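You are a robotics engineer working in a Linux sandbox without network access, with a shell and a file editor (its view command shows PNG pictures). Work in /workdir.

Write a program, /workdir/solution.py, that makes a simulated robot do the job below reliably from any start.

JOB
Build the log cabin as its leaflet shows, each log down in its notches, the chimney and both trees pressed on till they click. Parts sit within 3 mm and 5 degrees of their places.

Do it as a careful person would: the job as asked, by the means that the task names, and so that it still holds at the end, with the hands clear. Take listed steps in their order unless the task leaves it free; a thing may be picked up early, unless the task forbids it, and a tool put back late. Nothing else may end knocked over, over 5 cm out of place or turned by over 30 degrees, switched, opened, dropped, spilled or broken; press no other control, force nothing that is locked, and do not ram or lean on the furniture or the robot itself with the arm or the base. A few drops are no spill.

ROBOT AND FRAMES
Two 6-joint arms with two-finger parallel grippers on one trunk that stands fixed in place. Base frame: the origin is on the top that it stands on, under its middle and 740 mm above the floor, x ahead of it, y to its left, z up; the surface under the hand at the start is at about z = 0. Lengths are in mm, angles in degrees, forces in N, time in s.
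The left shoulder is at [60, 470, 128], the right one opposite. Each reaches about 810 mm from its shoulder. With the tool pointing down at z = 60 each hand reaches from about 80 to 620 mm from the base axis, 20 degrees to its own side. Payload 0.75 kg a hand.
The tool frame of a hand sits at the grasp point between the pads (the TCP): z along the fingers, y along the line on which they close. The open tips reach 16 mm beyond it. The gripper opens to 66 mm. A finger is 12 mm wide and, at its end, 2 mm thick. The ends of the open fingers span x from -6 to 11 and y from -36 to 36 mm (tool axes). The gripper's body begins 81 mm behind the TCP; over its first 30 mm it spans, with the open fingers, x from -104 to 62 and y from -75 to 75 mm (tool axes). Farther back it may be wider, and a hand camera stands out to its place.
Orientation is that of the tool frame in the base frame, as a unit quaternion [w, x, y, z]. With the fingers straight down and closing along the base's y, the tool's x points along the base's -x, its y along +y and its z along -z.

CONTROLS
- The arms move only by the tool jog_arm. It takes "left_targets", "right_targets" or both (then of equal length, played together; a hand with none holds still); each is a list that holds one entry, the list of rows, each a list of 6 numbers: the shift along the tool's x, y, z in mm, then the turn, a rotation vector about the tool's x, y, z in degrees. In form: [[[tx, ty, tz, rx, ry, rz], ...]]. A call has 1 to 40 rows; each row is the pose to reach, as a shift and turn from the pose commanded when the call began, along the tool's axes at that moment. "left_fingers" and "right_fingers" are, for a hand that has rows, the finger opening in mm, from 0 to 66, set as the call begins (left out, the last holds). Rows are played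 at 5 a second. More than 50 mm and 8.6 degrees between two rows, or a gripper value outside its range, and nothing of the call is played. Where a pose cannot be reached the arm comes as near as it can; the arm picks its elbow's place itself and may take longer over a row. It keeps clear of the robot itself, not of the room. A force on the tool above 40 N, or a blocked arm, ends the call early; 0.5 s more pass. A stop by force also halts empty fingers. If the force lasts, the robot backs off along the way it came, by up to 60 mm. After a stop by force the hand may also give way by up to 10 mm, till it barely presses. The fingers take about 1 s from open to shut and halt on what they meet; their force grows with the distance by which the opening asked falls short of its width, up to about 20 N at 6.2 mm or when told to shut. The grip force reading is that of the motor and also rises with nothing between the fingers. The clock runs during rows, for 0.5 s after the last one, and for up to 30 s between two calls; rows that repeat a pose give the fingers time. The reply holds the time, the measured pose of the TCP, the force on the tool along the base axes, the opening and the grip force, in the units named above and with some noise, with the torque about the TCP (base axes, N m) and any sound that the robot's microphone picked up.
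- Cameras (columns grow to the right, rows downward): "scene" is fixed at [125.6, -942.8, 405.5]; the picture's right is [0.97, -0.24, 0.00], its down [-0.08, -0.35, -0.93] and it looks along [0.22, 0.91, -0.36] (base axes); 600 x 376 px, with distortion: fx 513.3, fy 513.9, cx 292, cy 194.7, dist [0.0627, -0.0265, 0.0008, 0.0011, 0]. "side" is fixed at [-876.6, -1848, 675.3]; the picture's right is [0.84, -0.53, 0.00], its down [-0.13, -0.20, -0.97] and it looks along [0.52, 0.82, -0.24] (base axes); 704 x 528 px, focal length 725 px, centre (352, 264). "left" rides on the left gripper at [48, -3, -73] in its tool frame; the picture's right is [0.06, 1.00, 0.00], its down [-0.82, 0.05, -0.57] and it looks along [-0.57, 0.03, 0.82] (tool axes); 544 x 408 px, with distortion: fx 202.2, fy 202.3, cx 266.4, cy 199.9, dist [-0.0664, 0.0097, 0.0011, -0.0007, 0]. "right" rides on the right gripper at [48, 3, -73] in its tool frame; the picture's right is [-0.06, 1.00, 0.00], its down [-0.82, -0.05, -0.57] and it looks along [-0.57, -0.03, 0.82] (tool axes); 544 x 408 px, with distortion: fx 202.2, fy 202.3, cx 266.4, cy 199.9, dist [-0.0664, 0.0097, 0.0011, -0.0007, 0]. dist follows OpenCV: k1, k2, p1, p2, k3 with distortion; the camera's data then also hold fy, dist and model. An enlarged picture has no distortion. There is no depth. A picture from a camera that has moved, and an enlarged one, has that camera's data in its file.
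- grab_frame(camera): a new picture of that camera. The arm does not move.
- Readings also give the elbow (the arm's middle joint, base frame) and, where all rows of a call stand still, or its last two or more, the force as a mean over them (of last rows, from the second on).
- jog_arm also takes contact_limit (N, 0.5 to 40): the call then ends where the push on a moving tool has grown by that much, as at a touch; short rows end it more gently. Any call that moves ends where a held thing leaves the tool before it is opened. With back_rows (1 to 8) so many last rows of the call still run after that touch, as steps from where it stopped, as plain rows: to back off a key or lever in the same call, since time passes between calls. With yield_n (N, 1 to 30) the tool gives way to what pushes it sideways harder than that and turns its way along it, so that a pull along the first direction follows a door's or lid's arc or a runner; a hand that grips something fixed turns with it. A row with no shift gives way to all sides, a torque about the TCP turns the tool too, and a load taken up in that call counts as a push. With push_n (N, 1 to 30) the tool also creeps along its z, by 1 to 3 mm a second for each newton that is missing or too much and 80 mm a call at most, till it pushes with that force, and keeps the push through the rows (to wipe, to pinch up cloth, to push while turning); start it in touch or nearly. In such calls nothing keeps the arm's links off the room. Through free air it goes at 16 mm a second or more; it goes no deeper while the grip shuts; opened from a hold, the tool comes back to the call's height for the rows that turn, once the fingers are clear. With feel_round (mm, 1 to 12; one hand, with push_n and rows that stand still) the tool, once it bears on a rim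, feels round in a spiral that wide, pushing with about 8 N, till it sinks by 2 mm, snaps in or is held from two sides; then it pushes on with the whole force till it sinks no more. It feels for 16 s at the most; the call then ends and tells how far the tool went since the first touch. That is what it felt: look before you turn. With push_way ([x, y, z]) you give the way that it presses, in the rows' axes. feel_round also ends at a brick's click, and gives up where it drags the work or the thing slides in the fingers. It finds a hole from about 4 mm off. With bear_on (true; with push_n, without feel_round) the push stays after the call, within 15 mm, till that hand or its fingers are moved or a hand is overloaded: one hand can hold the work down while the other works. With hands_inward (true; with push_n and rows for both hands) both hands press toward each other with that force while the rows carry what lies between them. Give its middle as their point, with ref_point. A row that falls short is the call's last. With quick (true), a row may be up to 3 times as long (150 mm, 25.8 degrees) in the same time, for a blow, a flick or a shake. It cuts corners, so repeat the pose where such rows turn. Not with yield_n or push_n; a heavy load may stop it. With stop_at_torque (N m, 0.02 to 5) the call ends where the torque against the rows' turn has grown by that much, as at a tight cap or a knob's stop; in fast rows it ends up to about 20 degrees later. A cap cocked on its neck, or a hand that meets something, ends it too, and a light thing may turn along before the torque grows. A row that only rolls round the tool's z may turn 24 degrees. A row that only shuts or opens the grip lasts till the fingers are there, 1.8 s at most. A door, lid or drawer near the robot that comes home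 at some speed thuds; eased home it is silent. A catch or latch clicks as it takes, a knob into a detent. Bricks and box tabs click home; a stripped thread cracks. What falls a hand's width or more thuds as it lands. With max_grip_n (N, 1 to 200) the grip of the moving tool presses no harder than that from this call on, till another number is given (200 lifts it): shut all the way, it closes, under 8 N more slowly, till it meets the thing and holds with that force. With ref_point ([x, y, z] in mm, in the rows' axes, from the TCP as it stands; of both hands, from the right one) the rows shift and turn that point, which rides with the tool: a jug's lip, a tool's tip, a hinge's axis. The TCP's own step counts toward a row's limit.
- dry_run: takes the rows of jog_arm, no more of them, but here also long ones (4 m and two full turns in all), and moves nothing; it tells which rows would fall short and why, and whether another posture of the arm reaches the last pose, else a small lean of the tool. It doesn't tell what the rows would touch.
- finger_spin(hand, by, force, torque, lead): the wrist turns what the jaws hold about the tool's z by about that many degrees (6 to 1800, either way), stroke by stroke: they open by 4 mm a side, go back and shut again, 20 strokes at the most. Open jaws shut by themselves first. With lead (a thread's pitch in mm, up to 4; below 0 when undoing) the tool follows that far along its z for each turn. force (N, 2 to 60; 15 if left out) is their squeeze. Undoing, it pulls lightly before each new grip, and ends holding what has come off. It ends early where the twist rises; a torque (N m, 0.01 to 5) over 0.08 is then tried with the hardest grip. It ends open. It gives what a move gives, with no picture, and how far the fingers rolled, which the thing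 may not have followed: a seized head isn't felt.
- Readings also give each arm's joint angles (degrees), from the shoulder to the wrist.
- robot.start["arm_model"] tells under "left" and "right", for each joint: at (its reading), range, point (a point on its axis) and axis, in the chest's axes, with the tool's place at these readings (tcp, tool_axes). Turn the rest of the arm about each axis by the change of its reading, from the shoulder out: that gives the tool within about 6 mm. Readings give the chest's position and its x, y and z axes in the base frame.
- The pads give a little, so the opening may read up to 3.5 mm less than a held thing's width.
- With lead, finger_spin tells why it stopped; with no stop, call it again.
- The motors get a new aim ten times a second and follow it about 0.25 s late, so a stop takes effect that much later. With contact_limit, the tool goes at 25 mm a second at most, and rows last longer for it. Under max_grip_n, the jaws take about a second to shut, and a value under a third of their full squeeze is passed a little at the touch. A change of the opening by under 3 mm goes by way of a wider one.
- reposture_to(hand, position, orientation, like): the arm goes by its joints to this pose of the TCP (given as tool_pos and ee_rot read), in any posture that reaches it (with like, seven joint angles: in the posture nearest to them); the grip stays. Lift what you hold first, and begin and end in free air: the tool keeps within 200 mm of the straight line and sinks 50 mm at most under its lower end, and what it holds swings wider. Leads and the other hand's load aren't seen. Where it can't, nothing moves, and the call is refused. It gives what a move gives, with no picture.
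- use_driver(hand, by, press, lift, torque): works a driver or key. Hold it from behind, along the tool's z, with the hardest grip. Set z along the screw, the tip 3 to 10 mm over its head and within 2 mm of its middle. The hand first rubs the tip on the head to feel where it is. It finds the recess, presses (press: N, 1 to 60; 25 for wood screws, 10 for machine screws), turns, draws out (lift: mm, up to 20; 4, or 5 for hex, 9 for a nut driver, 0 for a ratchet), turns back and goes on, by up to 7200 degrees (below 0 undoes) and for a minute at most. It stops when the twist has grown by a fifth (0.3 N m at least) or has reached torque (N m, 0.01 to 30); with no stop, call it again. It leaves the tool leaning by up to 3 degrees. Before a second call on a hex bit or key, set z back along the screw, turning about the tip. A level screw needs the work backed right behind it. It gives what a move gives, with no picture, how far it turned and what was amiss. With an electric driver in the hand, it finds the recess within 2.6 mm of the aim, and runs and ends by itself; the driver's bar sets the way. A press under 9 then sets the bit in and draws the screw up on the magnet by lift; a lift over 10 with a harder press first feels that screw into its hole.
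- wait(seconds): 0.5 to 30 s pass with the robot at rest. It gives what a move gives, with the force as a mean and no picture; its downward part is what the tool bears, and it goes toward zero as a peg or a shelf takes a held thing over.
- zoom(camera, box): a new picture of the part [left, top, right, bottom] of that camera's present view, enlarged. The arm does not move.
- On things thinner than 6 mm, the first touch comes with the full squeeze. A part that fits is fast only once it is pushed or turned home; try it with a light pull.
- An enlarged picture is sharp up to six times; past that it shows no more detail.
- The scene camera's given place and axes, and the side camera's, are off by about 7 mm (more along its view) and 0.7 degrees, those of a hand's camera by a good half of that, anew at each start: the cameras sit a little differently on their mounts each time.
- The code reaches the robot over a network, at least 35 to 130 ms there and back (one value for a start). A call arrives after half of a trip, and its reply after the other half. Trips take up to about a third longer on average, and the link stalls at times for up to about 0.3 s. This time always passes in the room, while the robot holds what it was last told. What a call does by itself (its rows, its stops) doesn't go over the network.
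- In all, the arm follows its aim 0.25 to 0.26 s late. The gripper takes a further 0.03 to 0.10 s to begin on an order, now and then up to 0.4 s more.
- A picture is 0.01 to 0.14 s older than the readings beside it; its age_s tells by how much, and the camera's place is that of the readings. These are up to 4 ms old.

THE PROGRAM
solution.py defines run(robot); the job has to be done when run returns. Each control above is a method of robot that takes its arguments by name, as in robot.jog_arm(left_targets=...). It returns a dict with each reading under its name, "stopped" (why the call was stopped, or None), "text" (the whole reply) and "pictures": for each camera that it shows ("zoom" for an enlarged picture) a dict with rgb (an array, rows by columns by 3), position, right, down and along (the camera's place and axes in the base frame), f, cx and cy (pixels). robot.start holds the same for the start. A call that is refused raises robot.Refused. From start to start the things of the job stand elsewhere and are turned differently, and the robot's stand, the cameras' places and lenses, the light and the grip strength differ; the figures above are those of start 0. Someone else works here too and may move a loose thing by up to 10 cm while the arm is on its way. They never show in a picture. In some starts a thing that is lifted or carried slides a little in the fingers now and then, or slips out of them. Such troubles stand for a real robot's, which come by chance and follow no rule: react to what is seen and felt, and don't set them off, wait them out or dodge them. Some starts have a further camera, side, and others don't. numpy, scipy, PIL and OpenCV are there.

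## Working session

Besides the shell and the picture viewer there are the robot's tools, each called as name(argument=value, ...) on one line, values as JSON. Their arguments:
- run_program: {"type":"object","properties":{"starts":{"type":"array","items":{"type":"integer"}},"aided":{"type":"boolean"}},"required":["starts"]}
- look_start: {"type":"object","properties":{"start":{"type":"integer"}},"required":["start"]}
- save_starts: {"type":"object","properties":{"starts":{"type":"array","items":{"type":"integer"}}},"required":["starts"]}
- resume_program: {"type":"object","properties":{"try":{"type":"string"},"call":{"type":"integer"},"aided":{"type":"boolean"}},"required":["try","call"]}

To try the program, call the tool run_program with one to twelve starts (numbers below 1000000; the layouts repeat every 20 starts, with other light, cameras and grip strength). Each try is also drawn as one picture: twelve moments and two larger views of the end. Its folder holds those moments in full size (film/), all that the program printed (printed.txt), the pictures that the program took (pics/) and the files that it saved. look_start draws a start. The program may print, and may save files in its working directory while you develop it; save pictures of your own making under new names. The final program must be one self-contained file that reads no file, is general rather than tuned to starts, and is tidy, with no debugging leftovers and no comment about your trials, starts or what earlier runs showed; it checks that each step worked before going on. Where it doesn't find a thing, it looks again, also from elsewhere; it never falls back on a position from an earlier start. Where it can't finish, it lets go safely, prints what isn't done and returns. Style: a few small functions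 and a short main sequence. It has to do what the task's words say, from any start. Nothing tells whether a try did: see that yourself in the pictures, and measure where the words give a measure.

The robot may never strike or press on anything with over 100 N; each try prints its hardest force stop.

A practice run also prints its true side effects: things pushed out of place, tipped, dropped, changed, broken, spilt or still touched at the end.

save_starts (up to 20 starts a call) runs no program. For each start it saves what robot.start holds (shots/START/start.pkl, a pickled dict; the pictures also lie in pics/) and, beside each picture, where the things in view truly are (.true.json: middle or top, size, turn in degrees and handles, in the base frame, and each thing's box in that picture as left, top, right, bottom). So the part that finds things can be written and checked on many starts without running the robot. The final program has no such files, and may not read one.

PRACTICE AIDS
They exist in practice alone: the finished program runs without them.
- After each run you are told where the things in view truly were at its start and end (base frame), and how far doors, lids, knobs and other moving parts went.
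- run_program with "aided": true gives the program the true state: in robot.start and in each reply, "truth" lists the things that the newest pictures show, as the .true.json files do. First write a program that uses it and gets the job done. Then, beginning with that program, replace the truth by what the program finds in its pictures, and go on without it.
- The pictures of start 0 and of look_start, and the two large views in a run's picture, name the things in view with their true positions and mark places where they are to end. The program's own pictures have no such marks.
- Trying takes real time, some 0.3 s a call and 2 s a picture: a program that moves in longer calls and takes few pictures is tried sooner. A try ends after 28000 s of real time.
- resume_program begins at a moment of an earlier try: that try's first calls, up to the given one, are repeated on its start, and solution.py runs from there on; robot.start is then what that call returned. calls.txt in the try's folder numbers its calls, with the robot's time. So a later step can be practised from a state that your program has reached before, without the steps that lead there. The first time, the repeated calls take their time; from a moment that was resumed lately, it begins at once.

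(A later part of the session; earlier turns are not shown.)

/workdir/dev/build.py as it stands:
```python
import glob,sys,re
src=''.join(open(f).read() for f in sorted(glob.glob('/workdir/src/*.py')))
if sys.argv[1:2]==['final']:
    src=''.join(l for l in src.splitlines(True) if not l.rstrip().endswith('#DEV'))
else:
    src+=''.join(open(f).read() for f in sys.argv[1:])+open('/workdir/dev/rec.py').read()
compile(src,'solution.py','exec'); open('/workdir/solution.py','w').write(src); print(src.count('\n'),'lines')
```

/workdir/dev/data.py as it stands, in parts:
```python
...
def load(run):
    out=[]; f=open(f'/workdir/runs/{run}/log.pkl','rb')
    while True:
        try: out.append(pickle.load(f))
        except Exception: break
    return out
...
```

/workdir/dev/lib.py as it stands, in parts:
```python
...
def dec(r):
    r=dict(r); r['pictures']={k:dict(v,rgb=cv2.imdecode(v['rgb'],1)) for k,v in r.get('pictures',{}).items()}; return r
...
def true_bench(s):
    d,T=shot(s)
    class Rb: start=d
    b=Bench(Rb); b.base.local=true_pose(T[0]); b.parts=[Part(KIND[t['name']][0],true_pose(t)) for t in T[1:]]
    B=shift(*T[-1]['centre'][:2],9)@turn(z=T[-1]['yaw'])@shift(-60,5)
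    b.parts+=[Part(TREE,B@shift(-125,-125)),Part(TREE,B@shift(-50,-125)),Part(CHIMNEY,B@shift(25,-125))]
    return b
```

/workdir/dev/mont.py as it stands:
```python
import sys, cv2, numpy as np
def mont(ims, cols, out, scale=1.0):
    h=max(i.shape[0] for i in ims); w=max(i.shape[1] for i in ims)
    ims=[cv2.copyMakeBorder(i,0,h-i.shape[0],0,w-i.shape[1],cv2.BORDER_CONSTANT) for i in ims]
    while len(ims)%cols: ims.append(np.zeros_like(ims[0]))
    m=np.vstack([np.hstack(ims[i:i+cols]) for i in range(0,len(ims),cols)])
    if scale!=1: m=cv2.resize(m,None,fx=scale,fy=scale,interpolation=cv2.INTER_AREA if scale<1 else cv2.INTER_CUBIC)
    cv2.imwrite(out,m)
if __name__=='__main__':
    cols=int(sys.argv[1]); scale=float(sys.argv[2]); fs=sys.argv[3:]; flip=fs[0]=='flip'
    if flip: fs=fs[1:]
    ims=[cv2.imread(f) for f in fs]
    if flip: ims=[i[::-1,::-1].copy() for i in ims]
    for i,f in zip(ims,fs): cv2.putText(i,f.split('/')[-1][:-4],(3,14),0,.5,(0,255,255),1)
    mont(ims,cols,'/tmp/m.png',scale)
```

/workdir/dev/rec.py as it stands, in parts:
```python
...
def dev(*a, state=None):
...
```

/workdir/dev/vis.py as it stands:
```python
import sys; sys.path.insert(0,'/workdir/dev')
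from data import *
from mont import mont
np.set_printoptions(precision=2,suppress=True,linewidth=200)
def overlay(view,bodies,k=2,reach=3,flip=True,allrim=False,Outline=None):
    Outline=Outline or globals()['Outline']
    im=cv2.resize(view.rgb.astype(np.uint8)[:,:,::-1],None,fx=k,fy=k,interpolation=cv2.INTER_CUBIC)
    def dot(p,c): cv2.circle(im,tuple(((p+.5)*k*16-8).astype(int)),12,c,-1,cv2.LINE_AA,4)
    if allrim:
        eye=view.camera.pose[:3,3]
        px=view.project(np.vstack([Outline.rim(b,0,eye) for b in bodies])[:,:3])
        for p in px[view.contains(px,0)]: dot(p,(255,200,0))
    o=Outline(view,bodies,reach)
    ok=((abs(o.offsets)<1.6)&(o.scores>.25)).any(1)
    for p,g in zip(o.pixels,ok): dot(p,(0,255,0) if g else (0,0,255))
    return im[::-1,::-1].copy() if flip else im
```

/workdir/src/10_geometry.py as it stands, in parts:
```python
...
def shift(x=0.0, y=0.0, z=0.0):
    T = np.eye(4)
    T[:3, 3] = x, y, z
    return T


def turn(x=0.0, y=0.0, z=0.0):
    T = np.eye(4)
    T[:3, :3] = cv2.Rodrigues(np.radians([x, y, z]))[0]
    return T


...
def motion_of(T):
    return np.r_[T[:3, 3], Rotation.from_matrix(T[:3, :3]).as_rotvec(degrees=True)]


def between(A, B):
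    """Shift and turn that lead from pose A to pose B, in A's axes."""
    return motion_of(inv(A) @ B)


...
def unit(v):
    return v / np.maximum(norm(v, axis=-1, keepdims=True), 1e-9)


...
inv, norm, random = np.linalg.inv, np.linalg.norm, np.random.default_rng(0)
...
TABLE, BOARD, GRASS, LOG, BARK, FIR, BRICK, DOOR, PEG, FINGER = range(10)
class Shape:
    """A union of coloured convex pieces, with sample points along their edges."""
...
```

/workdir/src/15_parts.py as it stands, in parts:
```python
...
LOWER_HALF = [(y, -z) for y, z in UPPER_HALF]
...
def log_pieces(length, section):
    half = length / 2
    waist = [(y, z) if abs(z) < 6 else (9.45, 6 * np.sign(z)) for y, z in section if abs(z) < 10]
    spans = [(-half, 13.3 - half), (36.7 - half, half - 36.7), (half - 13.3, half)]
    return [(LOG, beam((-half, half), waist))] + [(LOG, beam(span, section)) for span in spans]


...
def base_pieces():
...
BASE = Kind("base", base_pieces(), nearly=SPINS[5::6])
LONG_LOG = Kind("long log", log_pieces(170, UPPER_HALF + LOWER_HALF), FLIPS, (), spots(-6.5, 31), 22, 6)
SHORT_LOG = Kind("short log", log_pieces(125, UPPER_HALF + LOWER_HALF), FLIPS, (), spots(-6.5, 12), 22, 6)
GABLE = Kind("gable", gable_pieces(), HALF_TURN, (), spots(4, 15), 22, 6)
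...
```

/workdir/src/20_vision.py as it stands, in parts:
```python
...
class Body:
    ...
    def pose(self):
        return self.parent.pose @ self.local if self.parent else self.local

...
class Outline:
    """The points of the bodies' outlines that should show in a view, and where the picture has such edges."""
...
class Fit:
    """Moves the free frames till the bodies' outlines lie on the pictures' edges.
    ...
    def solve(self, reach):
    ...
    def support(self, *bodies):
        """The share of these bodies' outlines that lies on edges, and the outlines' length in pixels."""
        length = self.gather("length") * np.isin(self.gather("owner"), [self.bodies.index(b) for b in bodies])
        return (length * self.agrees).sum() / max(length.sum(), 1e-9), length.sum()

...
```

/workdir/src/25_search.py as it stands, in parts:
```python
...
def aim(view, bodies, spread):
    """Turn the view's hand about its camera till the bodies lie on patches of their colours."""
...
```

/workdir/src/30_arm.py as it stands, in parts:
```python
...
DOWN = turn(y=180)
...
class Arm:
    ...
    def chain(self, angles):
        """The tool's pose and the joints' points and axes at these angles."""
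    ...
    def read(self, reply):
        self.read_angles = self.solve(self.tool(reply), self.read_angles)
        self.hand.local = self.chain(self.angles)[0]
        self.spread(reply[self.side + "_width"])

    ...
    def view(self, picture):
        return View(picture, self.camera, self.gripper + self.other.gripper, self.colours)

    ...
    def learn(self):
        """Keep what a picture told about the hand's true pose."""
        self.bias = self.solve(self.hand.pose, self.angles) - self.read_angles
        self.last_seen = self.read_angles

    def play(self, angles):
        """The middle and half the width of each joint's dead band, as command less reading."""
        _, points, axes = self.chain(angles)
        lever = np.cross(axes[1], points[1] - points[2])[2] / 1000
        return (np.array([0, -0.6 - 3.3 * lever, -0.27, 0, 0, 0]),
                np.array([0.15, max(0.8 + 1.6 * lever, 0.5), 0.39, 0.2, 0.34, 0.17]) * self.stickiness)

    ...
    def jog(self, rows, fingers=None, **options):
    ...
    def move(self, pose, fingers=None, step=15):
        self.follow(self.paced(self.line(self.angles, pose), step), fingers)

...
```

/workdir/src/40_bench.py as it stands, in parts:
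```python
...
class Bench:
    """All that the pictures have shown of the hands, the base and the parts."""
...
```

View /tmp/m.png

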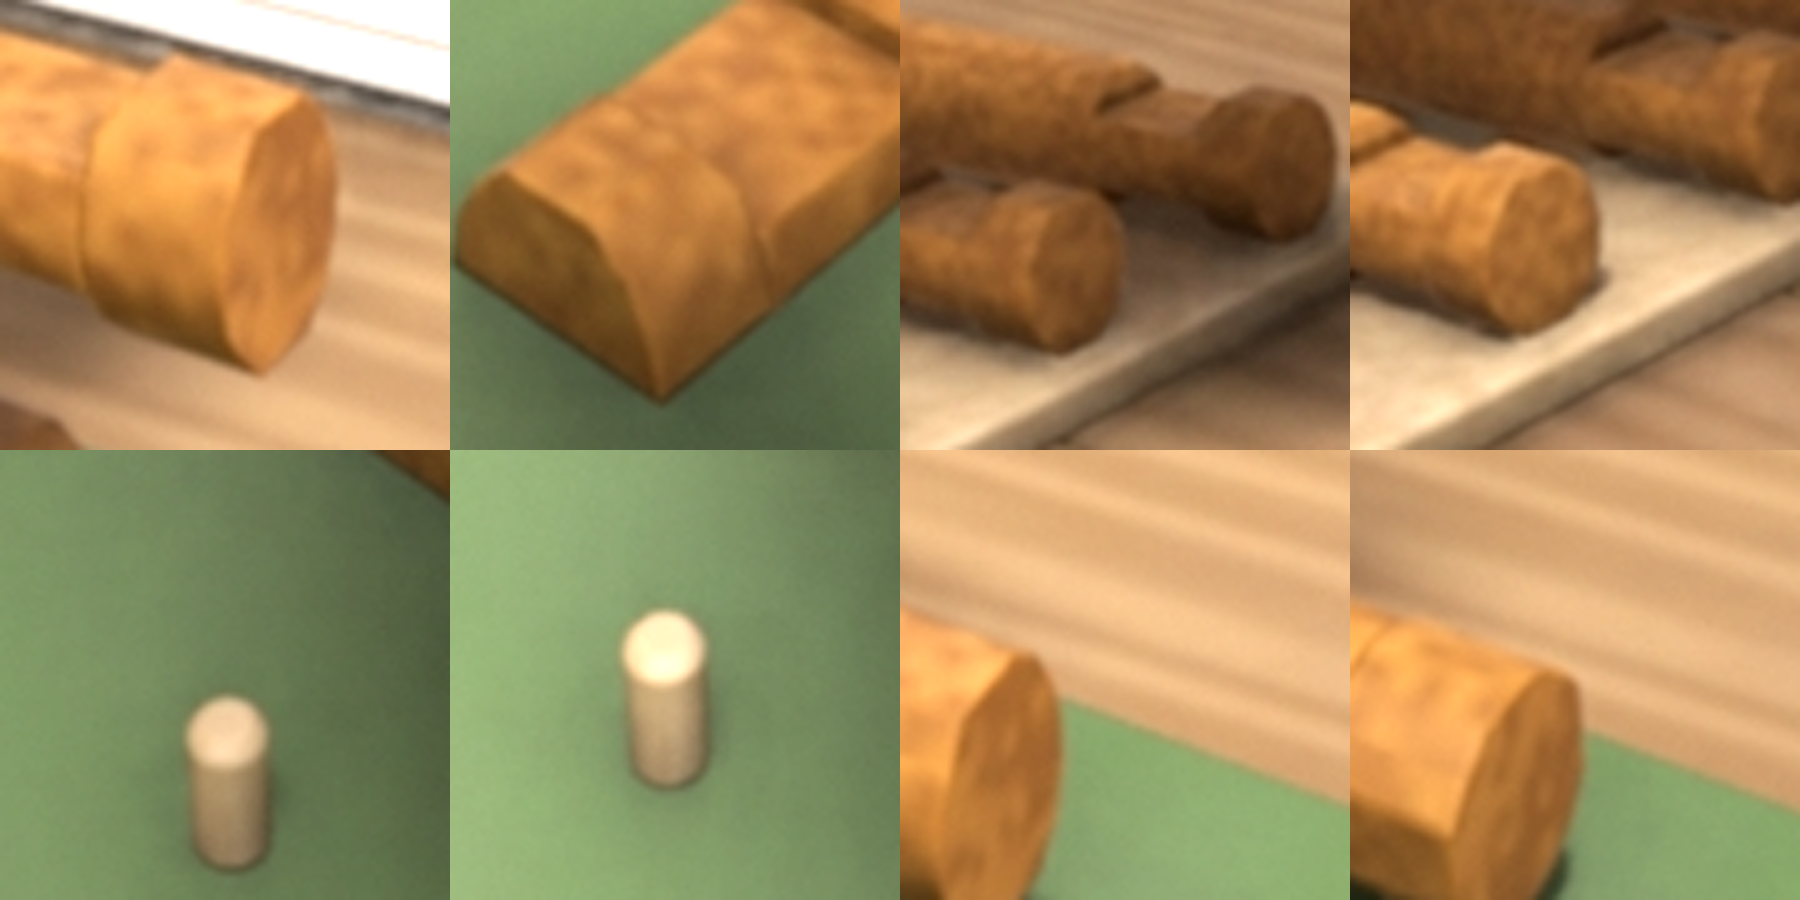

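```bash
cd /workdir && cat dev/ba.py dev/pshapes.py dev/x0.py; for r in 002_start0 003_start0 004_start0 005_start0 006_start1 007_start1; do echo $r $(grep -c zoom runs/$r/calls.txt) $(grep -c grab runs/$r/calls.txt) $(wc -l < runs/$r/calls.txt); done
```

```text
exec(open('/workdir/dev/geo.py').read())
from scipy.spatial import cKDTree
import scipy.sparse as sp
from scipy.sparse.linalg import spsolve
DEP={'long log':'w0 w1 h1 w2 end notch LL','short log':'w0 w1 h1 w2 end notch SL','gable':'gh gs gb ge','cabin base':'cy sx fy fl fw fh ft px py pr ph bx by bz w0 w1 h1 w2 end notch SL',
'cabin roof':'rx ry rb rt rbl re rp rbx rs ri','tree':' '.join(f't{i}' for i in range(11)),'chimney':'c0 c1 c2 c3','cabin door panel':'dl dw dh','ridge pole':'pl prr','board1':'b1x b1y','board2':'b2x b2y','finger+':'fx0 fx1 fz ft0 fa fb fc fg fi','finger-':'fx0 fx1 fz ft0 fa fb fc fg fi'}
def scene(t):
    B=truth_bodies(t); roof=[b for b in B if b.name=='cabin roof'][0].pose; lg=B[1].pose
    for n,T in [('board1',lg@shift(-79,141,-21)),('board2',roof@shift(-60,11,-9)),('tree',roof@shift(-185,-120)),('tree',roof@shift(-110,-120)),('chimney',roof@shift(-35,-120))]: B.append(Body(n,SH[n],T))
    return B
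def bundle(groups,free,names,rounds,verbose=True):
    "groups: (view, bodies); free: frame -> (prior local, slack)"
    frames=list(free); nf=6*len(frames); idx={f:i for i,f in enumerate(frames)}
    for reach in rounds:
        D={}
        for n,deps in DEP.items():
            for q in deps.split():
                if q in names:
                    e=.002 if q in('fa','fb','fc','fi') else .02
                    s2=shapes(dict(PAR,**{q:PAR[q]+e}))[n](); d,j=cKDTree(s2.points).query(SH[n].points)
                    D[n,q]=np.where((d<.12)[:,None],(s2.points[j]-SH[n].points)/e,0)
        Js=[];O=[];S=[];Ln=[]
        for v,B in groups:
            o=Outline(v,B,reach); J=np.zeros((len(o.points),nf+len(names)))
            if not len(J): continue
            F=Fit.__new__(Fit); F.bodies=B; F.frames=[f for f in frames if v.camera.rides_on(f) or any(b.rides_on(f) for b in B)]
            j=F.jacobian(o) if F.frames else None
            for k,f in enumerate(F.frames): J[:,6*idx[f]:6*idx[f]+6]=j[:,6*k:6*k+6]
            if getattr(v,'mount',None) in idx:
                F.frames=[v.camera]; J[:,6*idx[v.mount]:6*idx[v.mount]+6]=F.jacobian(o)
            for bi,b in enumerate(B):
                m=o.owner==bi
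                if m.any():
                    jj=cKDTree(b.shape.points).query(apply(inv(b.pose),o.points[m]))[1]
                    for k,q in enumerate(names):
                        if (b.name,q) in D: J[m,nf+k]=((o.gradient[m]@b.pose[:3,:3])*D[b.name,q][jj]).sum(1)
            Js.append(sp.csr_matrix(J));O.append(o.offsets);S.append(o.scores);Ln.append(o.length)
        sl=np.r_[np.concatenate([free[f][1] for f in frames]),[.05 if q in('fa','fb','fc','fi') else 1. for q in names]]
        J=sp.vstack(Js)@sp.diags(sl); O=np.vstack(O);S=np.vstack(S);Ln=np.concatenate(Ln)
        gone=np.r_[np.concatenate([between(free[f][0],f.local) for f in frames]),np.zeros(len(names))]; gone=np.where(sl>0,gone/np.maximum(sl,1e-9),0)
        st=np.zeros(len(sl))
        for w in np.geomspace(.6*reach,max(.8,.15*reach),6):
            miss=O-(J@st)[:,None]; c=S*np.exp(-.5*(miss/w)**2); c/=c.sum(1,keepdims=True)+.3; wt=Ln/12/max(w,1)
            st=spsolve((J.T@sp.diags(c.sum(1)*wt)@J+sp.eye(len(sl))).tocsc(),J.T@((c*O).sum(1)*wt)-gone)
        st*=sl
        for f,i in idx.items(): f.local=f.local@motion(st[6*i:6*i+6])
        for k,q in enumerate(names): PAR[q]=float(PAR[q]+st[nf+k])
        SH.update({k:v() for k,v in shapes(PAR).items()})
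        for v,B in groups:
            if getattr(v,'mount',None) in idx: v.camera.local=v.mount.local
            for b in B:
                if b.name in SH: b.shape=SH[b.name]
        if verbose: print(reach,len(O),'rms',np.sqrt((c*miss**2).sum()/c.sum()).round(3),'inl',(c.sum(1)>.3).mean().round(3))
    print({q:round(PAR[q],2) for q in names})
def collect(run,skip=()):
    P=pics(run); B=scene(P[0][4]); free={}; G=[]
    for b in B: free[b]=(b.local,np.array([.4,.4,0,0,0,.4]) if b.name not in('board1','board2','tree','chimney') else np.array([5,5,0,0,0,.5]))
    mounts={s:Body('mount',None,nominal(s)) for s in('left','right')}
    for s in mounts: free[mounts[s]]=(nominal(s),np.array([3,3,3,.2,.2,.2]))
    for k,(i,side,pic,r,t,z) in enumerate(P):
        if side not in mounts or k in skip: continue
        if not z:
            hand,cam,fs=rig(side,pic,r[side+'_width']); T0=hand.local; v=View(pic,cam); hand.read=T0; hand.r=r; hand.side=side
            Fit([v],B+fs,{hand:[8,8,8,4,4,4]},(30,20,12,6)); free[hand]=(hand.local,np.array([5,5,5,3,3,3.]))
        v=View(pic,cam); v.mount=mounts[side]; v.k=k; v.zoom=z; v.hand=hand; G.append((v,B+fs))
    return G,free,B,mounts
PAR=dict(w0=11,w1=9.2,h1=7,w2=4.7,end=13,notch=24,cy=25,sx=60,fy=-37,fl=21,fw=8,fh=10,ft=3,px=80,py=-72,pr=3,ph=10,bx=110,by=100,bz=18,LL=85,SL=62.5,
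 gh=43,gs=8,gb=28,ge=6, 
 rx=90,ry=70,rb=10,rt=64,rbl=48,re=4,rp=55,rbx=90,rs=52,ri=68,
 t0=8,t1=10,t2=14,t3=18,t4=8,t5=32,t6=11,t7=6,t8=44,t9=8,t10=58,
 c0=9,c1=26,c2=11,c3=30,
 dl=17,dw=4,dh=26,pl=79,prr=7,
 b1x=170,b1y=170,b2x=190,b2y=180,
 fx0=-4,fx1=6,fz=16,ft0=2.5,fa=0.3,fb=0.35,fc=0.25,fg=0.0,fi=0.03)
PAR.update(cy=20,px=75,py=-80,fy=-40.5,rp=50,b1x=170,b1y=165,b2x=170,b2y=165,fb=0.25,fc=0.3,fx0=-5,fx1=5,ft0=2)
def shapes(p):
    class P: pass
    p=type('P',(),p); S={}
    half=[(p.w0,0),(p.w1,p.h1),(p.w2,12)]; full=half+[(y,-z) for y,z in half]
    wn=p.w0+(p.w1-p.w0)*6/p.h1
    def log(L,sec,core):
        return [(LOG,beam((-L,L),core)),(LOG,beam((-L+p.end+p.notch,L-p.end-p.notch),sec)),(LOG,beam((-L,-L+p.end),sec)),(LOG,beam((L-p.end,L),sec))]
    core=[(wn,-6),(p.w0,0),(wn,6)]
    S['long log']=lambda:Shape(log(p.LL,full,core)); S['short log']=lambda:Shape(log(p.SL,full,core))
    S['gable']=lambda:Shape(log(p.SL,[(y,-z) for y,z in half],core[:2])+[(LOG,box((-p.gs,p.gs),(-p.w0,p.w0),(0,p.gb)))]+[(LOG,[(s*x,y,z) for x,z in [(p.gs,0),(p.gs,p.gh),(p.SL,p.ge),(p.SL,0)] for y in(-p.w0,p.w0)]) for s in(-1,1)])
    z=p.bz
    def base():
        b=[(GRASS,np.vstack([box((-p.bx,p.bx),(-p.by+2,p.by-2),(2,z-2)),box((-p.bx+2,p.bx-2),(-p.by,p.by),(2,z-2)),box((-p.bx+2,p.bx-2),(-p.by+2,p.by-2),(0,z)),box((-p.bx+.6,p.bx-.6),(-p.by+.6,p.by-.6),(.6,z-.6))]))]
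        for s in(-1,1):
            b+=[(c,apply(shift(s*p.sx,p.cy,z)@turn(z=90),v)) for c,v in log(p.SL,half,core[1:])]
            b+=[(PEG,lathe([(p.pr,0),(p.pr,p.ph-1.5),(p.pr-1.2,p.ph)],(s*p.px,p.py,z),12))]
            b+=[(BARK,box((-p.fl,p.fl),(p.fy+s*p.fw,p.fy+s*(p.fw-p.ft)),(z,z+p.fh))),(BARK,box((s*p.fl,s*(p.fl-p.ft)),(p.fy-p.fw,p.fy+p.fw),(z,z+p.fh)))]
        return Shape(b)
    S['cabin base']=base
    S['cabin roof']=lambda:Shape([(BARK,box((-p.rbx,p.rbx),(-p.rb,p.rb),(p.rbl,p.rt))),(PEG,lathe([(p.pr,0),(p.pr,p.ph-1.5),(p.pr-1.2,p.ph)],(p.rp,0,p.rt),12))]+[(BARK,[(x,s*y,z) for x in(-p.rx,p.rx) for y,z in[(0,p.rs),(0,p.rs-5),(p.ry,p.re),(p.ri,0)]]) for s in(-1,1)])
    S['tree']=lambda:Shape([(BARK,lathe([(p.t0,0),(p.t0,p.t1)])),(FIR,lathe([(p.t2,p.t1),(p.t2,p.t3),(p.t4,p.t5)])),(FIR,lathe([(p.t6,p.t5),(p.t7,p.t8)])),(FIR,lathe([(p.t9,p.t8),(1,p.t10)]))],2)
    S['chimney']=lambda:Shape([(BRICK,lathe([(p.c0,0),(p.c0,p.c1)])),(BRICK,lathe([(p.c2,p.c1),(p.c2,p.c3)]))],2)
    S['cabin door panel']=lambda:Shape([(DOOR,box((-p.dl,p.dl),(-p.dw,p.dw),(-26,p.dh)))],2)
    S['ridge pole']=lambda:Shape([(BARK,apply(turn(y=90),lathe([(p.prr,-p.pl),(p.prr,p.pl)])))])
    S['board1']=lambda:Shape([(BOARD,box((-p.b1x,p.b1x),(-p.b1y,p.b1y),(0,9)))],6)
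    S['board2']=lambda:Shape([(BOARD,box((-p.b2x,p.b2x),(-p.b2y,p.b2y),(0,9)))],6)
    def finger(s):
        H=38
        tip=np.vstack([box((p.fx0,p.fx1),(p.fg,p.ft0),(p.fz,)),box((p.fx0-H*p.fa,p.fx1+H*p.fb),(p.fg+H*p.fi,p.ft0+H*p.fc),(p.fz-H,))])
        return Shape([(FINGER,tip*[1,s,1])],1.5)
    S['finger+']=lambda:finger(1); S['finger-']=lambda:finger(-1)
    return S
import numpy as np, pickle, os
from scipy.spatial.transform import Rotation as Rot

def quat(q): return Rot.from_quat([q[1],q[2],q[3],q[0]]).as_matrix()
DOWN=np.diag([-1.,1,-1])
def Rz(a): return Rot.from_euler('z',a,degrees=True).as_matrix()
def Ry(a): return Rot.from_euler('y',a,degrees=True).as_matrix()
def Rx(a): return Rot.from_euler('x',a,degrees=True).as_matrix()
LOG=[]
class Arm:
    def __init__(s,robot,side):
        s.robot=robot; s.side=side; s.take(robot.start); s.cp=s.p.copy(); s.cR=s.R.copy()
    def take(s,r):
        s.r=r; s.p=np.array(r[s.side+'_tool_pos']); s.R=quat(r[s.side+'_ee_rot'])
    def go(s,p,R=None,fingers=None,step=40,hold=0,**kw):
        R=s.cR if R is None else R
        d=s.cR.T@(np.array(p,float)-s.cp); w=Rot.from_matrix(s.cR.T@R).as_rotvec(degrees=True)
        n=int(max(1,np.ceil(np.linalg.norm(d)/step),np.ceil(np.linalg.norm(w)/8)))
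        rows=[list(map(float,np.r_[d,w]*min(1,(i+1)/n))) for i in range(n+hold)]
        a={s.side+'_targets':[rows]}
        if fingers is not None: a[s.side+'_fingers']=fingers
        r=s.robot.jog_arm(**a,**kw); s.take(r); s.cp=np.array(p,float); s.cR=R
        print(s.side,'t',r['time_s'],'cmd',s.cp.round(1),'err',(s.p-s.cp).round(1),Rot.from_matrix(s.R@R.T).as_rotvec(degrees=True).round(2),'F',r[s.side+'_force'],'w',r[s.side+'_width'],r['stopped'],list(r['pictures']))
        return r
import cv2
class Rec:
    def __init__(s,robot):
        s._r=robot; s.start=robot.start; s.Refused=robot.Refused; s.f=open('log.pkl','wb'); s.put('start',{},robot.start)
    def put(s,name,kw,r):
        q=dict(r); q['pictures']={k:dict(v,rgb=cv2.imencode('.png',v['rgb'])[1]) for k,v in r.get('pictures',{}).items()}
        pickle.dump((name,kw,q),s.f); s.f.flush()
    def __getattr__(s,name):
        def call(**kw):
            r=getattr(s._r,name)(**kw); s.put(name,kw,r); return r
        return call
def proj(pic,P):
    M=np.array([pic['right'],pic['down'],pic['along']]); c=(np.atleast_2d(P)-pic['position'])@M.T
    K=np.array([[pic['f'],0,pic['cx']],[0,pic.get('fy',pic['f']),pic['cy']],[0,0,1]])
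    return cv2.projectPoints(c,np.zeros(3),np.zeros(3),K,np.array(pic.get('dist',np.zeros(5)),float))[0][:,0],c[:,2]
def zoom_at(robot,cam,pic,P,size):
    (u,v),d=[a[0] for a in proj(pic,np.array(P,float))]
    h=max(size/d*pic['f']/2,40); H,W=pic['rgb'].shape[:2]
    b=[max(0,u-h),max(0,v-h*H/W),min(W,u+h),min(H,v+h*H/W)]
    try: return robot.zoom(camera=cam,box=[int(x) for x in b])
    except robot.Refused as e: print('refused',e,b)
def grab(robot,cam): return robot.grab_frame(camera=cam)['pictures'][cam]
002_start0 2 2 7
003_start0 6 3 14
004_start0 23 10 43
005_start0 11 66 155
006_start1 0 0 63
007_start1 0 0 41
```

```bash
cd /workdir && python3 dev/mont.py 6 0.5 flip runs/004_start0/pics/*zoom*.png 2>&1 | tail -1; ls runs/004_start0/pics | grep png | tr '\n' ' '
```

```text
000_left.png 000_right.png 000_scene.png 000_side.png 001_zoom.png 002_zoom.png 003_zoom.png 004_zoom.png 006_right.png 007_zoom.png 008_zoom.png 010_right.png 011_zoom.png 014_right.png 015_zoom.png 016_zoom.png 017_zoom.png 018_zoom.png 020_right.png 021_zoom.png 023_left.png 024_zoom.png 025_zoom.png 028_left.png 029_zoom.png 030_zoom.png 032_left.png 033_zoom.png 035_left.png 036_zoom.png 037_zoom.png 040_left.png 041_zoom.png 043_left.png 044_zoom.png 045_zoom.png 046_zoom.png 
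```

View /tmp/m.png

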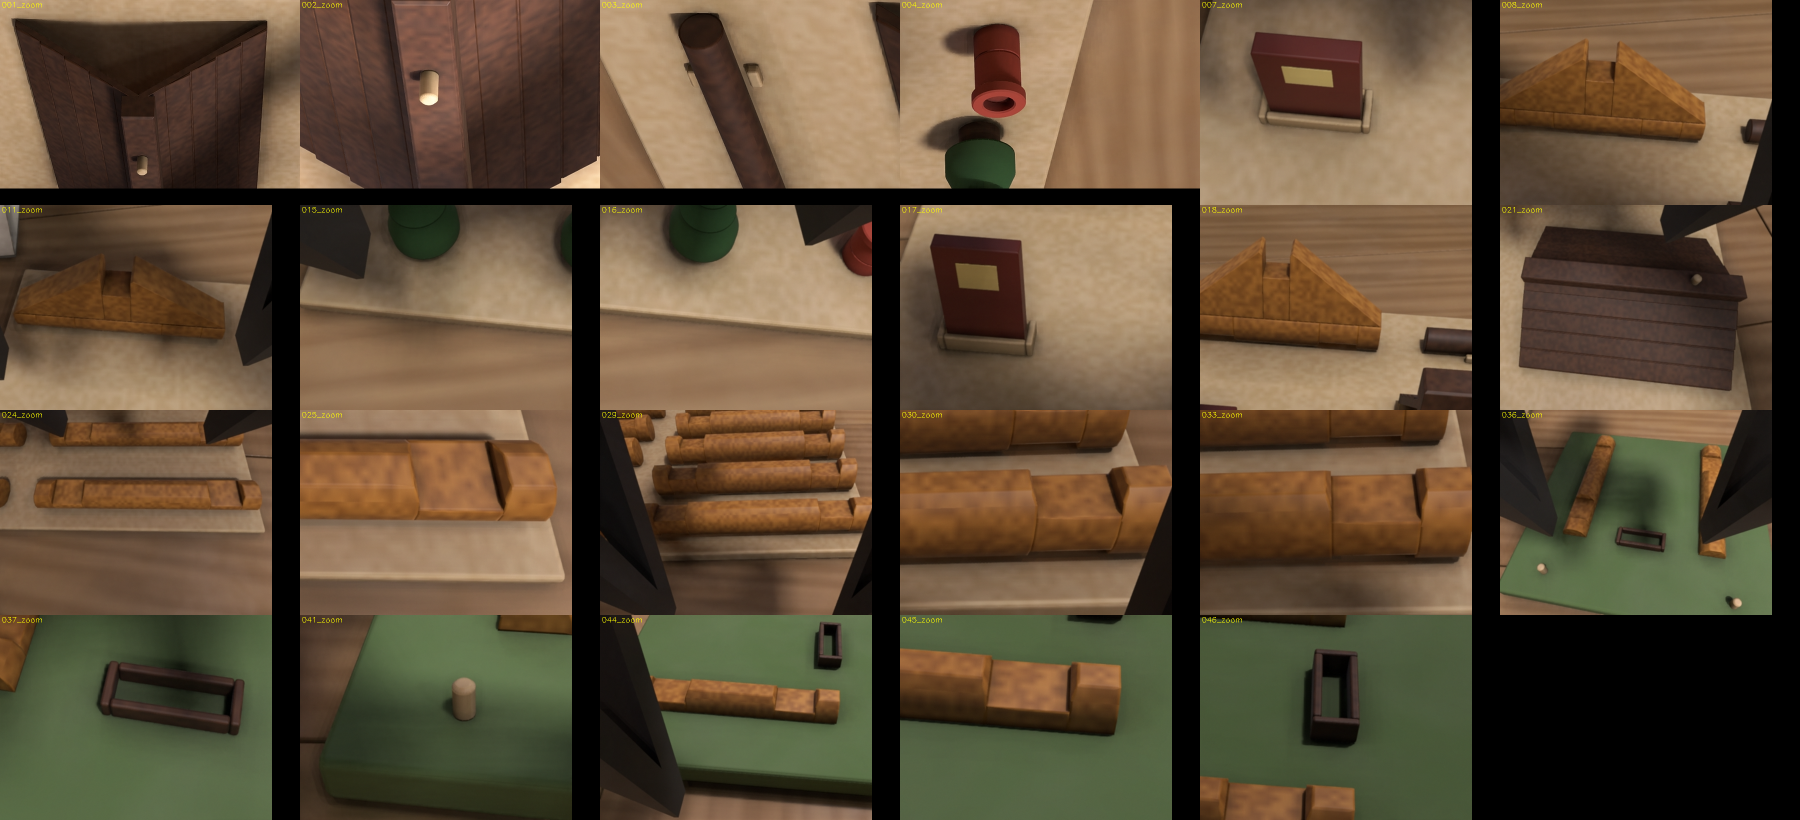

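```bash
cd /workdir && export OMP_NUM_THREADS=1 && cat > /tmp/f5.py <<'E'
exec(open('/workdir/dev/lib.py').read())
import collections
def setsec(a,b,L=0):
    global UPPER_HALF,LOWER_HALF
    UPPER_HALF=[(a*np.sqrt(1-(z/b)**2),z) for z in (0,3.3,6.3,9.3,12)]; LOWER_HALF=[(y,-z) for y,z in UPPER_HALF]
    BASE.shape=Shape(base_pieces()); LONG_LOG.shape=Shape(log_pieces(170,UPPER_HALF+LOWER_HALF)); SHORT_LOG.shape=Shape(log_pieces(125,UPPER_HALF+LOWER_HALF))
if len(sys.argv)>1: setsec(*map(float,sys.argv[1:]))
R=collections.defaultdict(list)
for run,sel in (('004_start0',range(23,47)),('005_start0',range(0,160,1))):
    L=load(run); b=true_bench(0)
    class Rb: start=dec(L[0][2])
    b2=Bench(Rb); b.arms=b2.arms; bodies=[b.base]+b.parts[:11]
    cnt=0
    for i,(name,kw,r) in enumerate(L):
        if 'left_tool_pos' in r:
            for a in b.arms: a.read(r)
        if i in sel and kw.get('camera')=='left':
            cnt+=1
            if run[2]=='5' and cnt%2: continue
            a=b.arms[0]; v=a.view(list(dec(r)['pictures'].values())[0])
            try:
                if name!='zoom': aim(v,bodies,3); Fit([v],bodies,{a.hand:(10,10,10,3,3,3)},(24,12,6,3)); a.learn()
                f=Fit([v],bodies,{a.hand:(3,3,3,1,1,1),**{p:(.4,.4,.01,.01,.01,.4) for p in bodies[1:]}},(8,4,3,3))
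            except Exception as e: print(i,e); continue
            o=Outline(v,bodies,3); ok=(o.scores[:,0]>.4)&(o.colour==LOG)&(abs(o.offsets[:,0])<2.5)
            if f.support(*bodies)[0]<.7: continue
            for k in np.flatnonzero(ok):
                body=o.bodies[o.owner[k]]; sc=norm(o.gradient[k]); n=o.gradient[k]/sc@body.pose[:3,:3]
                if body.kind is GABLE: continue
                if body is b.base: n=n[[1,0,2]]
                key='end' if abs(n[0])>.7 else int(round(np.degrees(np.arctan2(n[2],abs(n[1])))/15)*15) if abs(n[0])<.05 else None
                R[name,'sill' if body is b.base else 'log',key].append((o.offsets[k,0]/sc,sc))
for n in ('zoom','grab_frame'):
  for w in ('sill','log'):
    print(n,w,' '.join(f'{k}:{np.median(np.array(R[n,w,k])[:,0]):+.2f}({len(R[n,w,k])},{np.median(np.array(R[n,w,k])[:,1]):.1f})' for k in [*range(-75,91,15),'end'] if len(R[n,w,k])>15))
E
python3 /tmp/f5.py; python3 /tmp/f5.py 10.8 13.5
```

```text
zoom sill -60:+0.02(28,5.7) -45:+0.19(89,3.4) -15:-0.18(147,2.0) 15:+0.31(16,2.0) 30:+0.41(67,2.0) 45:+0.19(70,3.5) end:+0.05(60,3.4)
zoom log -60:-0.16(88,2.4) -45:-0.05(57,2.7) 45:-0.02(23,7.7) 60:-0.13(94,2.9) end:+0.06(121,2.2)
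grab_frame sill -60:-0.76(67,0.8) -45:-0.58(104,1.1) -30:-0.63(1298,1.0) -15:-0.38(459,0.9) 0:+0.07(3050,1.5) 15:+0.15(388,0.9) 30:+0.65(352,0.9) 45:+0.63(1271,1.0) 60:-0.15(40,0.8) end:+0.32(812,1.1)
grab_frame log -60:-0.14(131,0.9) -45:-0.17(308,0.9) -30:-0.14(745,0.9) -15:-0.32(838,1.1) 0:-0.26(470,1.0) 15:-0.62(406,1.1) 30:-0.40(760,1.0) 45:-0.16(402,0.8) 60:-0.12(70,1.1) 75:+0.18(144,0.7) end:-0.38(488,0.9)
zoom sill -15:-0.06(147,2.0) 15:+0.32(16,2.0) 30:+0.49(41,2.0) end:+0.06(26,2.2)
zoom log 45:-0.02(23,7.6)
grab_frame sill -45:-0.58(47,1.1) -30:-0.75(1297,1.0) -15:-0.15(459,0.9) 0:+0.37(3072,1.5) 15:+0.14(336,1.0) 30:+0.64(193,0.9) 45:+0.13(790,1.0) end:+0.10(762,1.2)
grab_frame log -60:-0.44(128,0.9) -45:-0.62(190,0.9) -30:-0.44(489,0.9) -15:-0.15(514,1.1) 0:-0.19(437,0.9) 15:-0.84(352,1.1) 30:-0.62(418,1.0) 45:-0.68(230,0.8) 60:-0.56(71,1.1) 75:-0.17(144,0.7) end:-0.51(412,0.8)
```

```bash
cd /workdir && export OMP_NUM_THREADS=1 && cat > /tmp/x12.py <<'E'


def approach(arm, goal, H, n, extra, first=False):
    start = arm.read_angles
    q = arm.solve(goal, start); top = arm.solve(shift(z=H) @ goal, q)
    s = np.where(abs(q - top) > 0.02 * H, np.sign(q - top), 1)
    sag, half = arm.play(start)
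    origin = arm.chain(start + sag + arm.strain * half)[0]
    back = top - s * extra * np.array([.4, 0, .6, .7, .6, .7])
    aims = [start + sag - s * half, back + sag - s * half, back + sag - s * half, back + sag + s * half]
    aims += [top + (q - top) * f + sag + s * half for f in np.linspace(0, 1, n + 1)]
    arm.jog([between(origin, arm.chain(a)[0]) for a in aims + aims[-1:]])
    arm.strain = s


def run(robot):
    bench = Bench(robot); left, right = bench.arms
    right.move(shift(290, -300, 300) @ DOWN, step=40)
    for P in (shift(370, 40, 75) @ turn(z=-90) @ DOWN, shift(320, 60, 130) @ turn(y=-15) @ DOWN):
        left.move(shift(z=30) @ P, step=40); left.move(P)
        rad = unit((P[:3, 3] - left.points[0]) * [1, 1, 0]); M = np.array([rad, np.cross([0, 0, 1], rad), [0, 0, 1]])
        for H, n, extra in [(8, 4, 1), (8, 2, 1), (14, 4, 1), (8, 4, 0), (8, 4, 2), (4, 1, 1)]:
            E = []
            for k in range(7):
                goal = shift(*random.uniform(-1.5, 1.5, 2), random.uniform(-3, 3)) @ P
                approach(left, goal, H, n, extra)
                E.append(np.r_[M @ (left.hand.pose[:3, 3] - goal[:3, 3]), motion_of(left.hand.pose @ inv(goal))[5]])
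            before = left.hand.pose; D = []
            for k in range(2):
                left.jog([between(before, shift(z=-3) @ before)] * 2); D.append(M @ (left.hand.pose[:3, 3] - before[:3, 3]))
            dev(H, n, extra, 'first', E[0], 'rms', np.sqrt(np.mean(np.square(E[1:]), 0)), 'on', *D)
E
python3 dev/build.py /tmp/x12.py
```

```text
1156 lines
```

run_program(starts=[0,1,2], aided=true)

```text
start 0: the program ran to its end; ended at 243 s after 113 calls; force stops 0; side effects: none; picture: runs/012_start0/film.png
truly, at the start (base frame, mm): cabin base middle [328.0, 45.0, 15.0], turned -96.0 degrees; long log middle [221.0, 298.0, 21.0], turned -86.0 degrees; long log middle [274.0, 301.0, 21.0], turned -86.0 degrees; short log middle [210.0, 478.0, 21.0], turned -86.0 degrees; short log middle [263.0, 481.0, 21.0], turned -86.0 degrees; long log middle [327.0, 305.0, 21.0], turned -86.0 degrees; long log middle [380.0, 308.0, 21.0], turned -86.0 degrees; short log middle [315.0, 484.0, 21.0], turned -86.0 degrees; short log middle [368.0, 488.0, 21.0], turned -86.0 degrees; long log middle [433.0, 311.0, 21.0], turned -86.0 degrees; long log middle [486.0, 315.0, 21.0], turned -86.0 degrees; gable middle [429.0, 491.0, 37.0], turned -86.0 degrees; gable middle [470.0, -240.0, 37.0], turned -104.0 degrees; ridge pole middle [430.0, -405.0, 16.0], turned -104.0 degrees; cabin door panel middle [338.0, -188.0, 35.0], turned -104.0 degrees; cabin roof middle [309.0, -371.0, 46.0], turned -104.0 degrees
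truly, at the end (base frame, mm): cabin base middle [397.0, -11.0, 15.0], turned -91.0 degrees; long log middle [221.0, 298.0, 21.0], turned -86.0 degrees; long log middle [274.0, 301.0, 21.0], turned -86.0 degrees; short log middle [210.0, 478.0, 21.0], turned -86.0 degrees; short log middle [263.0, 481.0, 21.0], turned -86.0 degrees; long log middle [327.0, 305.0, 21.0], turned -86.0 degrees; long log middle [380.0, 308.0, 21.0], turned -86.0 degrees; short log middle [315.0, 484.0, 21.0], turned -86.0 degrees; short log middle [368.0, 488.0, 21.0], turned -86.0 degrees; long log middle [433.0, 311.0, 21.0], turned -86.0 degrees; long log middle [486.0, 315.0, 21.0], turned -86.0 degrees; gable middle [429.0, 491.0, 37.0], turned -86.0 degrees; gable middle [470.0, -240.0, 37.0], turned -104.0 degrees; ridge pole middle [430.0, -405.0, 16.0], turned -104.0 degrees; cabin door panel middle [338.0, -188.0, 35.0], turned -104.0 degrees; cabin roof middle [309.0, -371.0, 46.0], turned -104.0 degrees
  12    30 8 4 1 first [.42 -.72 -.91 -.00] rms [.69 .37 1.15 .00] on [.08 -.06 -2.2] [.14 .02 -4.2]
  21    47 8 2 1 first [.43 .13 -.98 -.00] rms [.37 .55 .52 .03] on [.12 -.34 -2.3] [-.33 -.63 -6]
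  30    67 14 4 1 first [-.22 .99 .73 -.08] rms [1.03 .73 .25 .07] on [.64 -.47 -2.2] [.11 -.70 -6.5]
  39    87 8 4 0 first [.83 .27 1.38 -.00] rms [.24 .86 1.17 .10] on [.18 -.26 -2.3] [.33 -.24 -6]
  48   107 8 4 2 first [1.28 1.04 .95 -.16] rms [.71 .45 1.06 .29] on [.16 -.12 -2.1] [.22 -.04 -5.8]
  57   123 4 1 1 first [-1.15 .25 -.56 -.00] rms [.88 .64 1.71 .19] on [-.00 .00 -3.7] [.85 -.36 -6.4]
  68   150 8 4 1 first [1.35 -1.45 -.79 -.36] rms [.53 .38 .34 .07] on [-.16 -.25 -3] [.04 -.50 -5.5]
  77   167 8 2 1 first [.24 1.67 -.44 .47] rms [.53 .86 .69 .11] on [.17 -.11 -3.2] [.34 -.21 -5.7]
  86   187 14 4 1 first [-.32 1.19 -.07 -.20] rms [.38 .91 .80 .19] on [-.14 -.03 -1.6] [-.77 -.10 -5.8]
  95   207 8 4 0 first [1.29 .44 -.02 .07] rms [.50 .63 1.04 .21] on [.73 -.34 -2.5] [-.21 -.34 -6.3]
 104   227 8 4 2 first [.91 1.01 -.03 .19] rms [.27 .68 .68 .25] on [.81 -.04 -3.3] [.81 -.40 -6.2]
 113   243 4 1 1 first [-.29 1.55 -1.38 -.08] rms [.55 .59 1.02 .07] on [-.50 -.98 -2] [-.83 -1.13 -5]

start 1: the program ran to its end; ended at 246 s after 113 calls; force stops 0; side effects: none; picture: runs/012_start1/film.png
truly, at the start (base frame, mm): cabin base middle [287.0, 36.0, 15.0], turned -97.0 degrees; long log middle [209.0, 280.0, 21.0], turned -87.0 degrees; long log middle [262.0, 283.0, 21.0], turned -87.0 degrees; short log middle [199.0, 459.0, 21.0], turned -87.0 degrees; short log middle [252.0, 463.0, 21.0], turned -87.0 degrees; long log middle [315.0, 286.0, 21.0], turned -87.0 degrees; long log middle [368.0, 289.0, 21.0], turned -87.0 degrees; short log middle [304.0, 466.0, 21.0], turned -87.0 degrees; short log middle [357.0, 469.0, 21.0], turned -87.0 degrees; long log middle [421.0, 292.0, 21.0], turned -87.0 degrees; long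 log middle [474.0, 295.0, 21.0], turned -87.0 degrees; gable middle [418.0, 472.0, 37.0], turned -87.0 degrees; gable middle [453.0, -233.0, 37.0], turned -94.0 degrees; ridge pole middle [440.0, -403.0, 16.0], turned -94.0 degrees; cabin door panel middle [315.0, -203.0, 35.0], turned -94.0 degrees; cabin roof middle [316.0, -388.0, 46.0], turned -94.0 degrees
truly, at the end (base frame, mm): cabin base middle [287.0, 36.0, 15.0], turned -97.0 degrees; long log middle [209.0, 280.0, 21.0], turned -87.0 degrees; long log middle [262.0, 283.0, 21.0], turned -87.0 degrees; short log middle [199.0, 459.0, 21.0], turned -87.0 degrees; short log middle [252.0, 463.0, 21.0], turned -87.0 degrees; long log middle [315.0, 286.0, 21.0], turned -87.0 degrees; long log middle [368.0, 289.0, 21.0], turned -87.0 degrees; short log middle [304.0, 466.0, 21.0], turned -87.0 degrees; short log middle [357.0, 469.0, 21.0], turned -87.0 degrees; long log middle [421.0, 292.0, 21.0], turned -87.0 degrees; long log middle [474.0, 295.0, 21.0], turned -87.0 degrees; gable middle [418.0, 472.0, 37.0], turned -87.0 degrees; gable middle [453.0, -233.0, 37.0], turned -94.0 degrees; ridge pole middle [440.0, -403.0, 16.0], turned -94.0 degrees; cabin door panel middle [315.0, -203.0, 35.0], turned -94.0 degrees; cabin roof middle [316.0, -388.0, 46.0], turned -94.0 degrees
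  12    30 8 4 1 first [.41 -.22 .29 .16] rms [1.29 .88 .45 .19] on [-.68 -.25 -3.7] [.16 -.12 -5.8]
  21    48 8 2 1 first [-.75 -.49 -.68 -.00] rms [1.17 1.23 1.2 .22] on [-.16 .12 -4.4] [-1.34 -.15 -7.4]
  30    68 14 4 1 first [-.89 .74 .63 -.16] rms [.71 1.15 1.11 .19] on [.18 -.26 -2.9] [-.68 -.25 -8.1]
  39    88 8 4 0 first [.56 -1.13 2.18 -.16] rms [.26 .93 1.11 .25] on [-.09 -.30 -3] [-.25 -.19 -6]
  48   108 8 4 2 first [-.23 1.51 -.35 -.08] rms [.82 1.62 .86 .07] on [.10 -.20 -3] [.60 -.19 -5.8]
  57   125 4 1 1 first [-.97 1.35 -1.56 -.08] rms [.88 .58 .69 .25] on [1.02 -.12 -3.8] [.64 -.83 -6.1]
  68   151 8 4 1 first [-.75 -1.77 -1.3 -.31] rms [.64 .78 .92 .19] on [.31 -.08 -2.9] [.98 -.50 -6.4]
  77   169 8 2 1 first [-2 .37 1.86 -.13] rms [1.01 .92 1.3 .28] on [.92 -.23 -2.6] [1.27 -.80 -5.7]
  86   189 14 4 1 first [.52 -1.59 -.57 .03] rms [1.17 1.27 .71 .20] on [.57 -.60 -3.3] [1.35 -.86 -6]
  95   210 8 4 0 first [.22 .05 .78 -.04] rms [.63 .66 1.62 .15] on [.93 -.59 -3] [.65 -.65 -6.6]
 104   230 8 4 2 first [.01 3.13 .77 .26] rms [.64 1.14 1.07 .07] on [.20 -.25 -1.7] [.37 -.35 -5]
 113   246 4 1 1 first [-.31 -.34 -.58 -.01] rms [.77 1.24 .59 .28] on [.28 -.30 -2.8] [.49 -.90 -6.7]

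start 2: the program ran to its end; ended at 245 s after 113 calls; force stops 0; side effects: none; picture: runs/012_start2/film.png
truly, at the start (base frame, mm): cabin base middle [304.0, 33.0, 15.0], turned -88.0 degrees; long log middle [216.0, 276.0, 21.0], turned -94.0 degrees; long log middle [269.0, 272.0, 21.0], turned -94.0 degrees; short log middle [228.0, 456.0, 21.0], turned -94.0 degrees; short log middle [281.0, 452.0, 21.0], turned -94.0 degrees; long log middle [322.0, 269.0, 21.0], turned -94.0 degrees; long log middle [374.0, 265.0, 21.0], turned -94.0 degrees; short log middle [334.0, 448.0, 21.0], turned -94.0 degrees; short log middle [387.0, 444.0, 21.0], turned -94.0 degrees; long log middle [427.0, 261.0, 21.0], turned -94.0 degrees; long log middle [480.0, 257.0, 21.0], turned -94.0 degrees; gable middle [448.0, 440.0, 37.0], turned -94.0 degrees; gable middle [488.0, -213.0, 37.0], turned -91.0 degrees; ridge pole middle [484.0, -383.0, 16.0], turned -91.0 degrees; cabin door panel middle [349.0, -190.0, 35.0], turned -91.0 degrees; cabin roof middle [360.0, -375.0, 46.0], turned -91.0 degrees
truly, at the end (base frame, mm): cabin base middle [230.0, 25.0, 15.0], turned -100.0 degrees; long log middle [216.0, 276.0, 21.0], turned -94.0 degrees; long log middle [269.0, 272.0, 21.0], turned -94.0 degrees; short log middle [228.0, 456.0, 21.0], turned -94.0 degrees; short log middle [281.0, 452.0, 21.0], turned -94.0 degrees; long log middle [322.0, 269.0, 21.0], turned -94.0 degrees; long log middle [374.0, 265.0, 21.0], turned -94.0 degrees; short log middle [334.0, 448.0, 21.0], turned -94.0 degrees; short log middle [387.0, 444.0, 21.0], turned -94.0 degrees; long log middle [427.0, 261.0, 21.0], turned -94.0 degrees; long log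 middle [480.0, 257.0, 21.0], turned -94.0 degrees; gable middle [448.0, 440.0, 37.0], turned -94.0 degrees; gable middle [488.0, -213.0, 37.0], turned -91.0 degrees; ridge pole middle [484.0, -383.0, 16.0], turned -91.0 degrees; cabin door panel middle [349.0, -190.0, 35.0], turned -91.0 degrees; cabin roof middle [360.0, -375.0, 46.0], turned -91.0 degrees
  12    30 8 4 1 first [-.22 -.75 -1.11 .00] rms [.36 .53 .87 .00] on [.58 -.05 -1.7] [-.22 .04 -4.9]
  21    47 8 2 1 first [-.32 .80 -1.68 -.00] rms [.94 .29 2.33 .11] on [.00 -.00 -3.4] [.06 .08 -6.3]
  30    68 14 4 1 first [-.59 -.72 .43 .32] rms [.57 .37 .33 .15] on [.40 -.29 -2] [.51 -.49 -5.5]
  39    88 8 4 0 first [-.70 .02 -.42 .40] rms [.45 .59 .31 .08] on [-.70 -.11 -3.2] [-.45 -.29 -5.8]
  48   108 8 4 2 first [.07 .56 -.85 .40] rms [.77 .40 .68 .22] on [-.20 -.10 -1.8] [.52 -.13 -4.4]
  57   124 4 1 1 first [.12 -.05 -.76 .00] rms [.44 .48 1.19 .07] on [.28 .05 -2.6] [.80 -.08 -5.6]
  68   151 8 4 1 first [.44 -.27 .60 -.03] rms [.22 .39 .77 .18] on [-.55 -.12 -3.2] [.13 -.91 -6]
  77   168 8 2 1 first [-.52 .84 -1.04 -.21] rms [.27 .21 .63 .27] on [-.11 .19 -3.1] [-.21 -.34 -6]
  86   188 14 4 1 first [.32 -.40 -.77 .31] rms [.32 .34 .54 .25] on [-.18 -.48 -2.3] [-.15 -.61 -5.7]
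  95   208 8 4 0 first [.20 .77 -.62 -.14] rms [.28 .53 .58 .07] on [.07 -.28 -2.8] [-.24 -.20 -6]
 104   229 8 4 2 first [-.33 .73 .87 -.20] rms [.28 .76 .66 .30] on [-.05 -.44 -3.6] [-.10 -.53 -6.2]
 113   245 4 1 1 first [.41 1.34 -1.88 -.51] rms [.26 .32 .99 .21] on [.03 -.14 -2.7] [-.47 -.18 -5.5]
```

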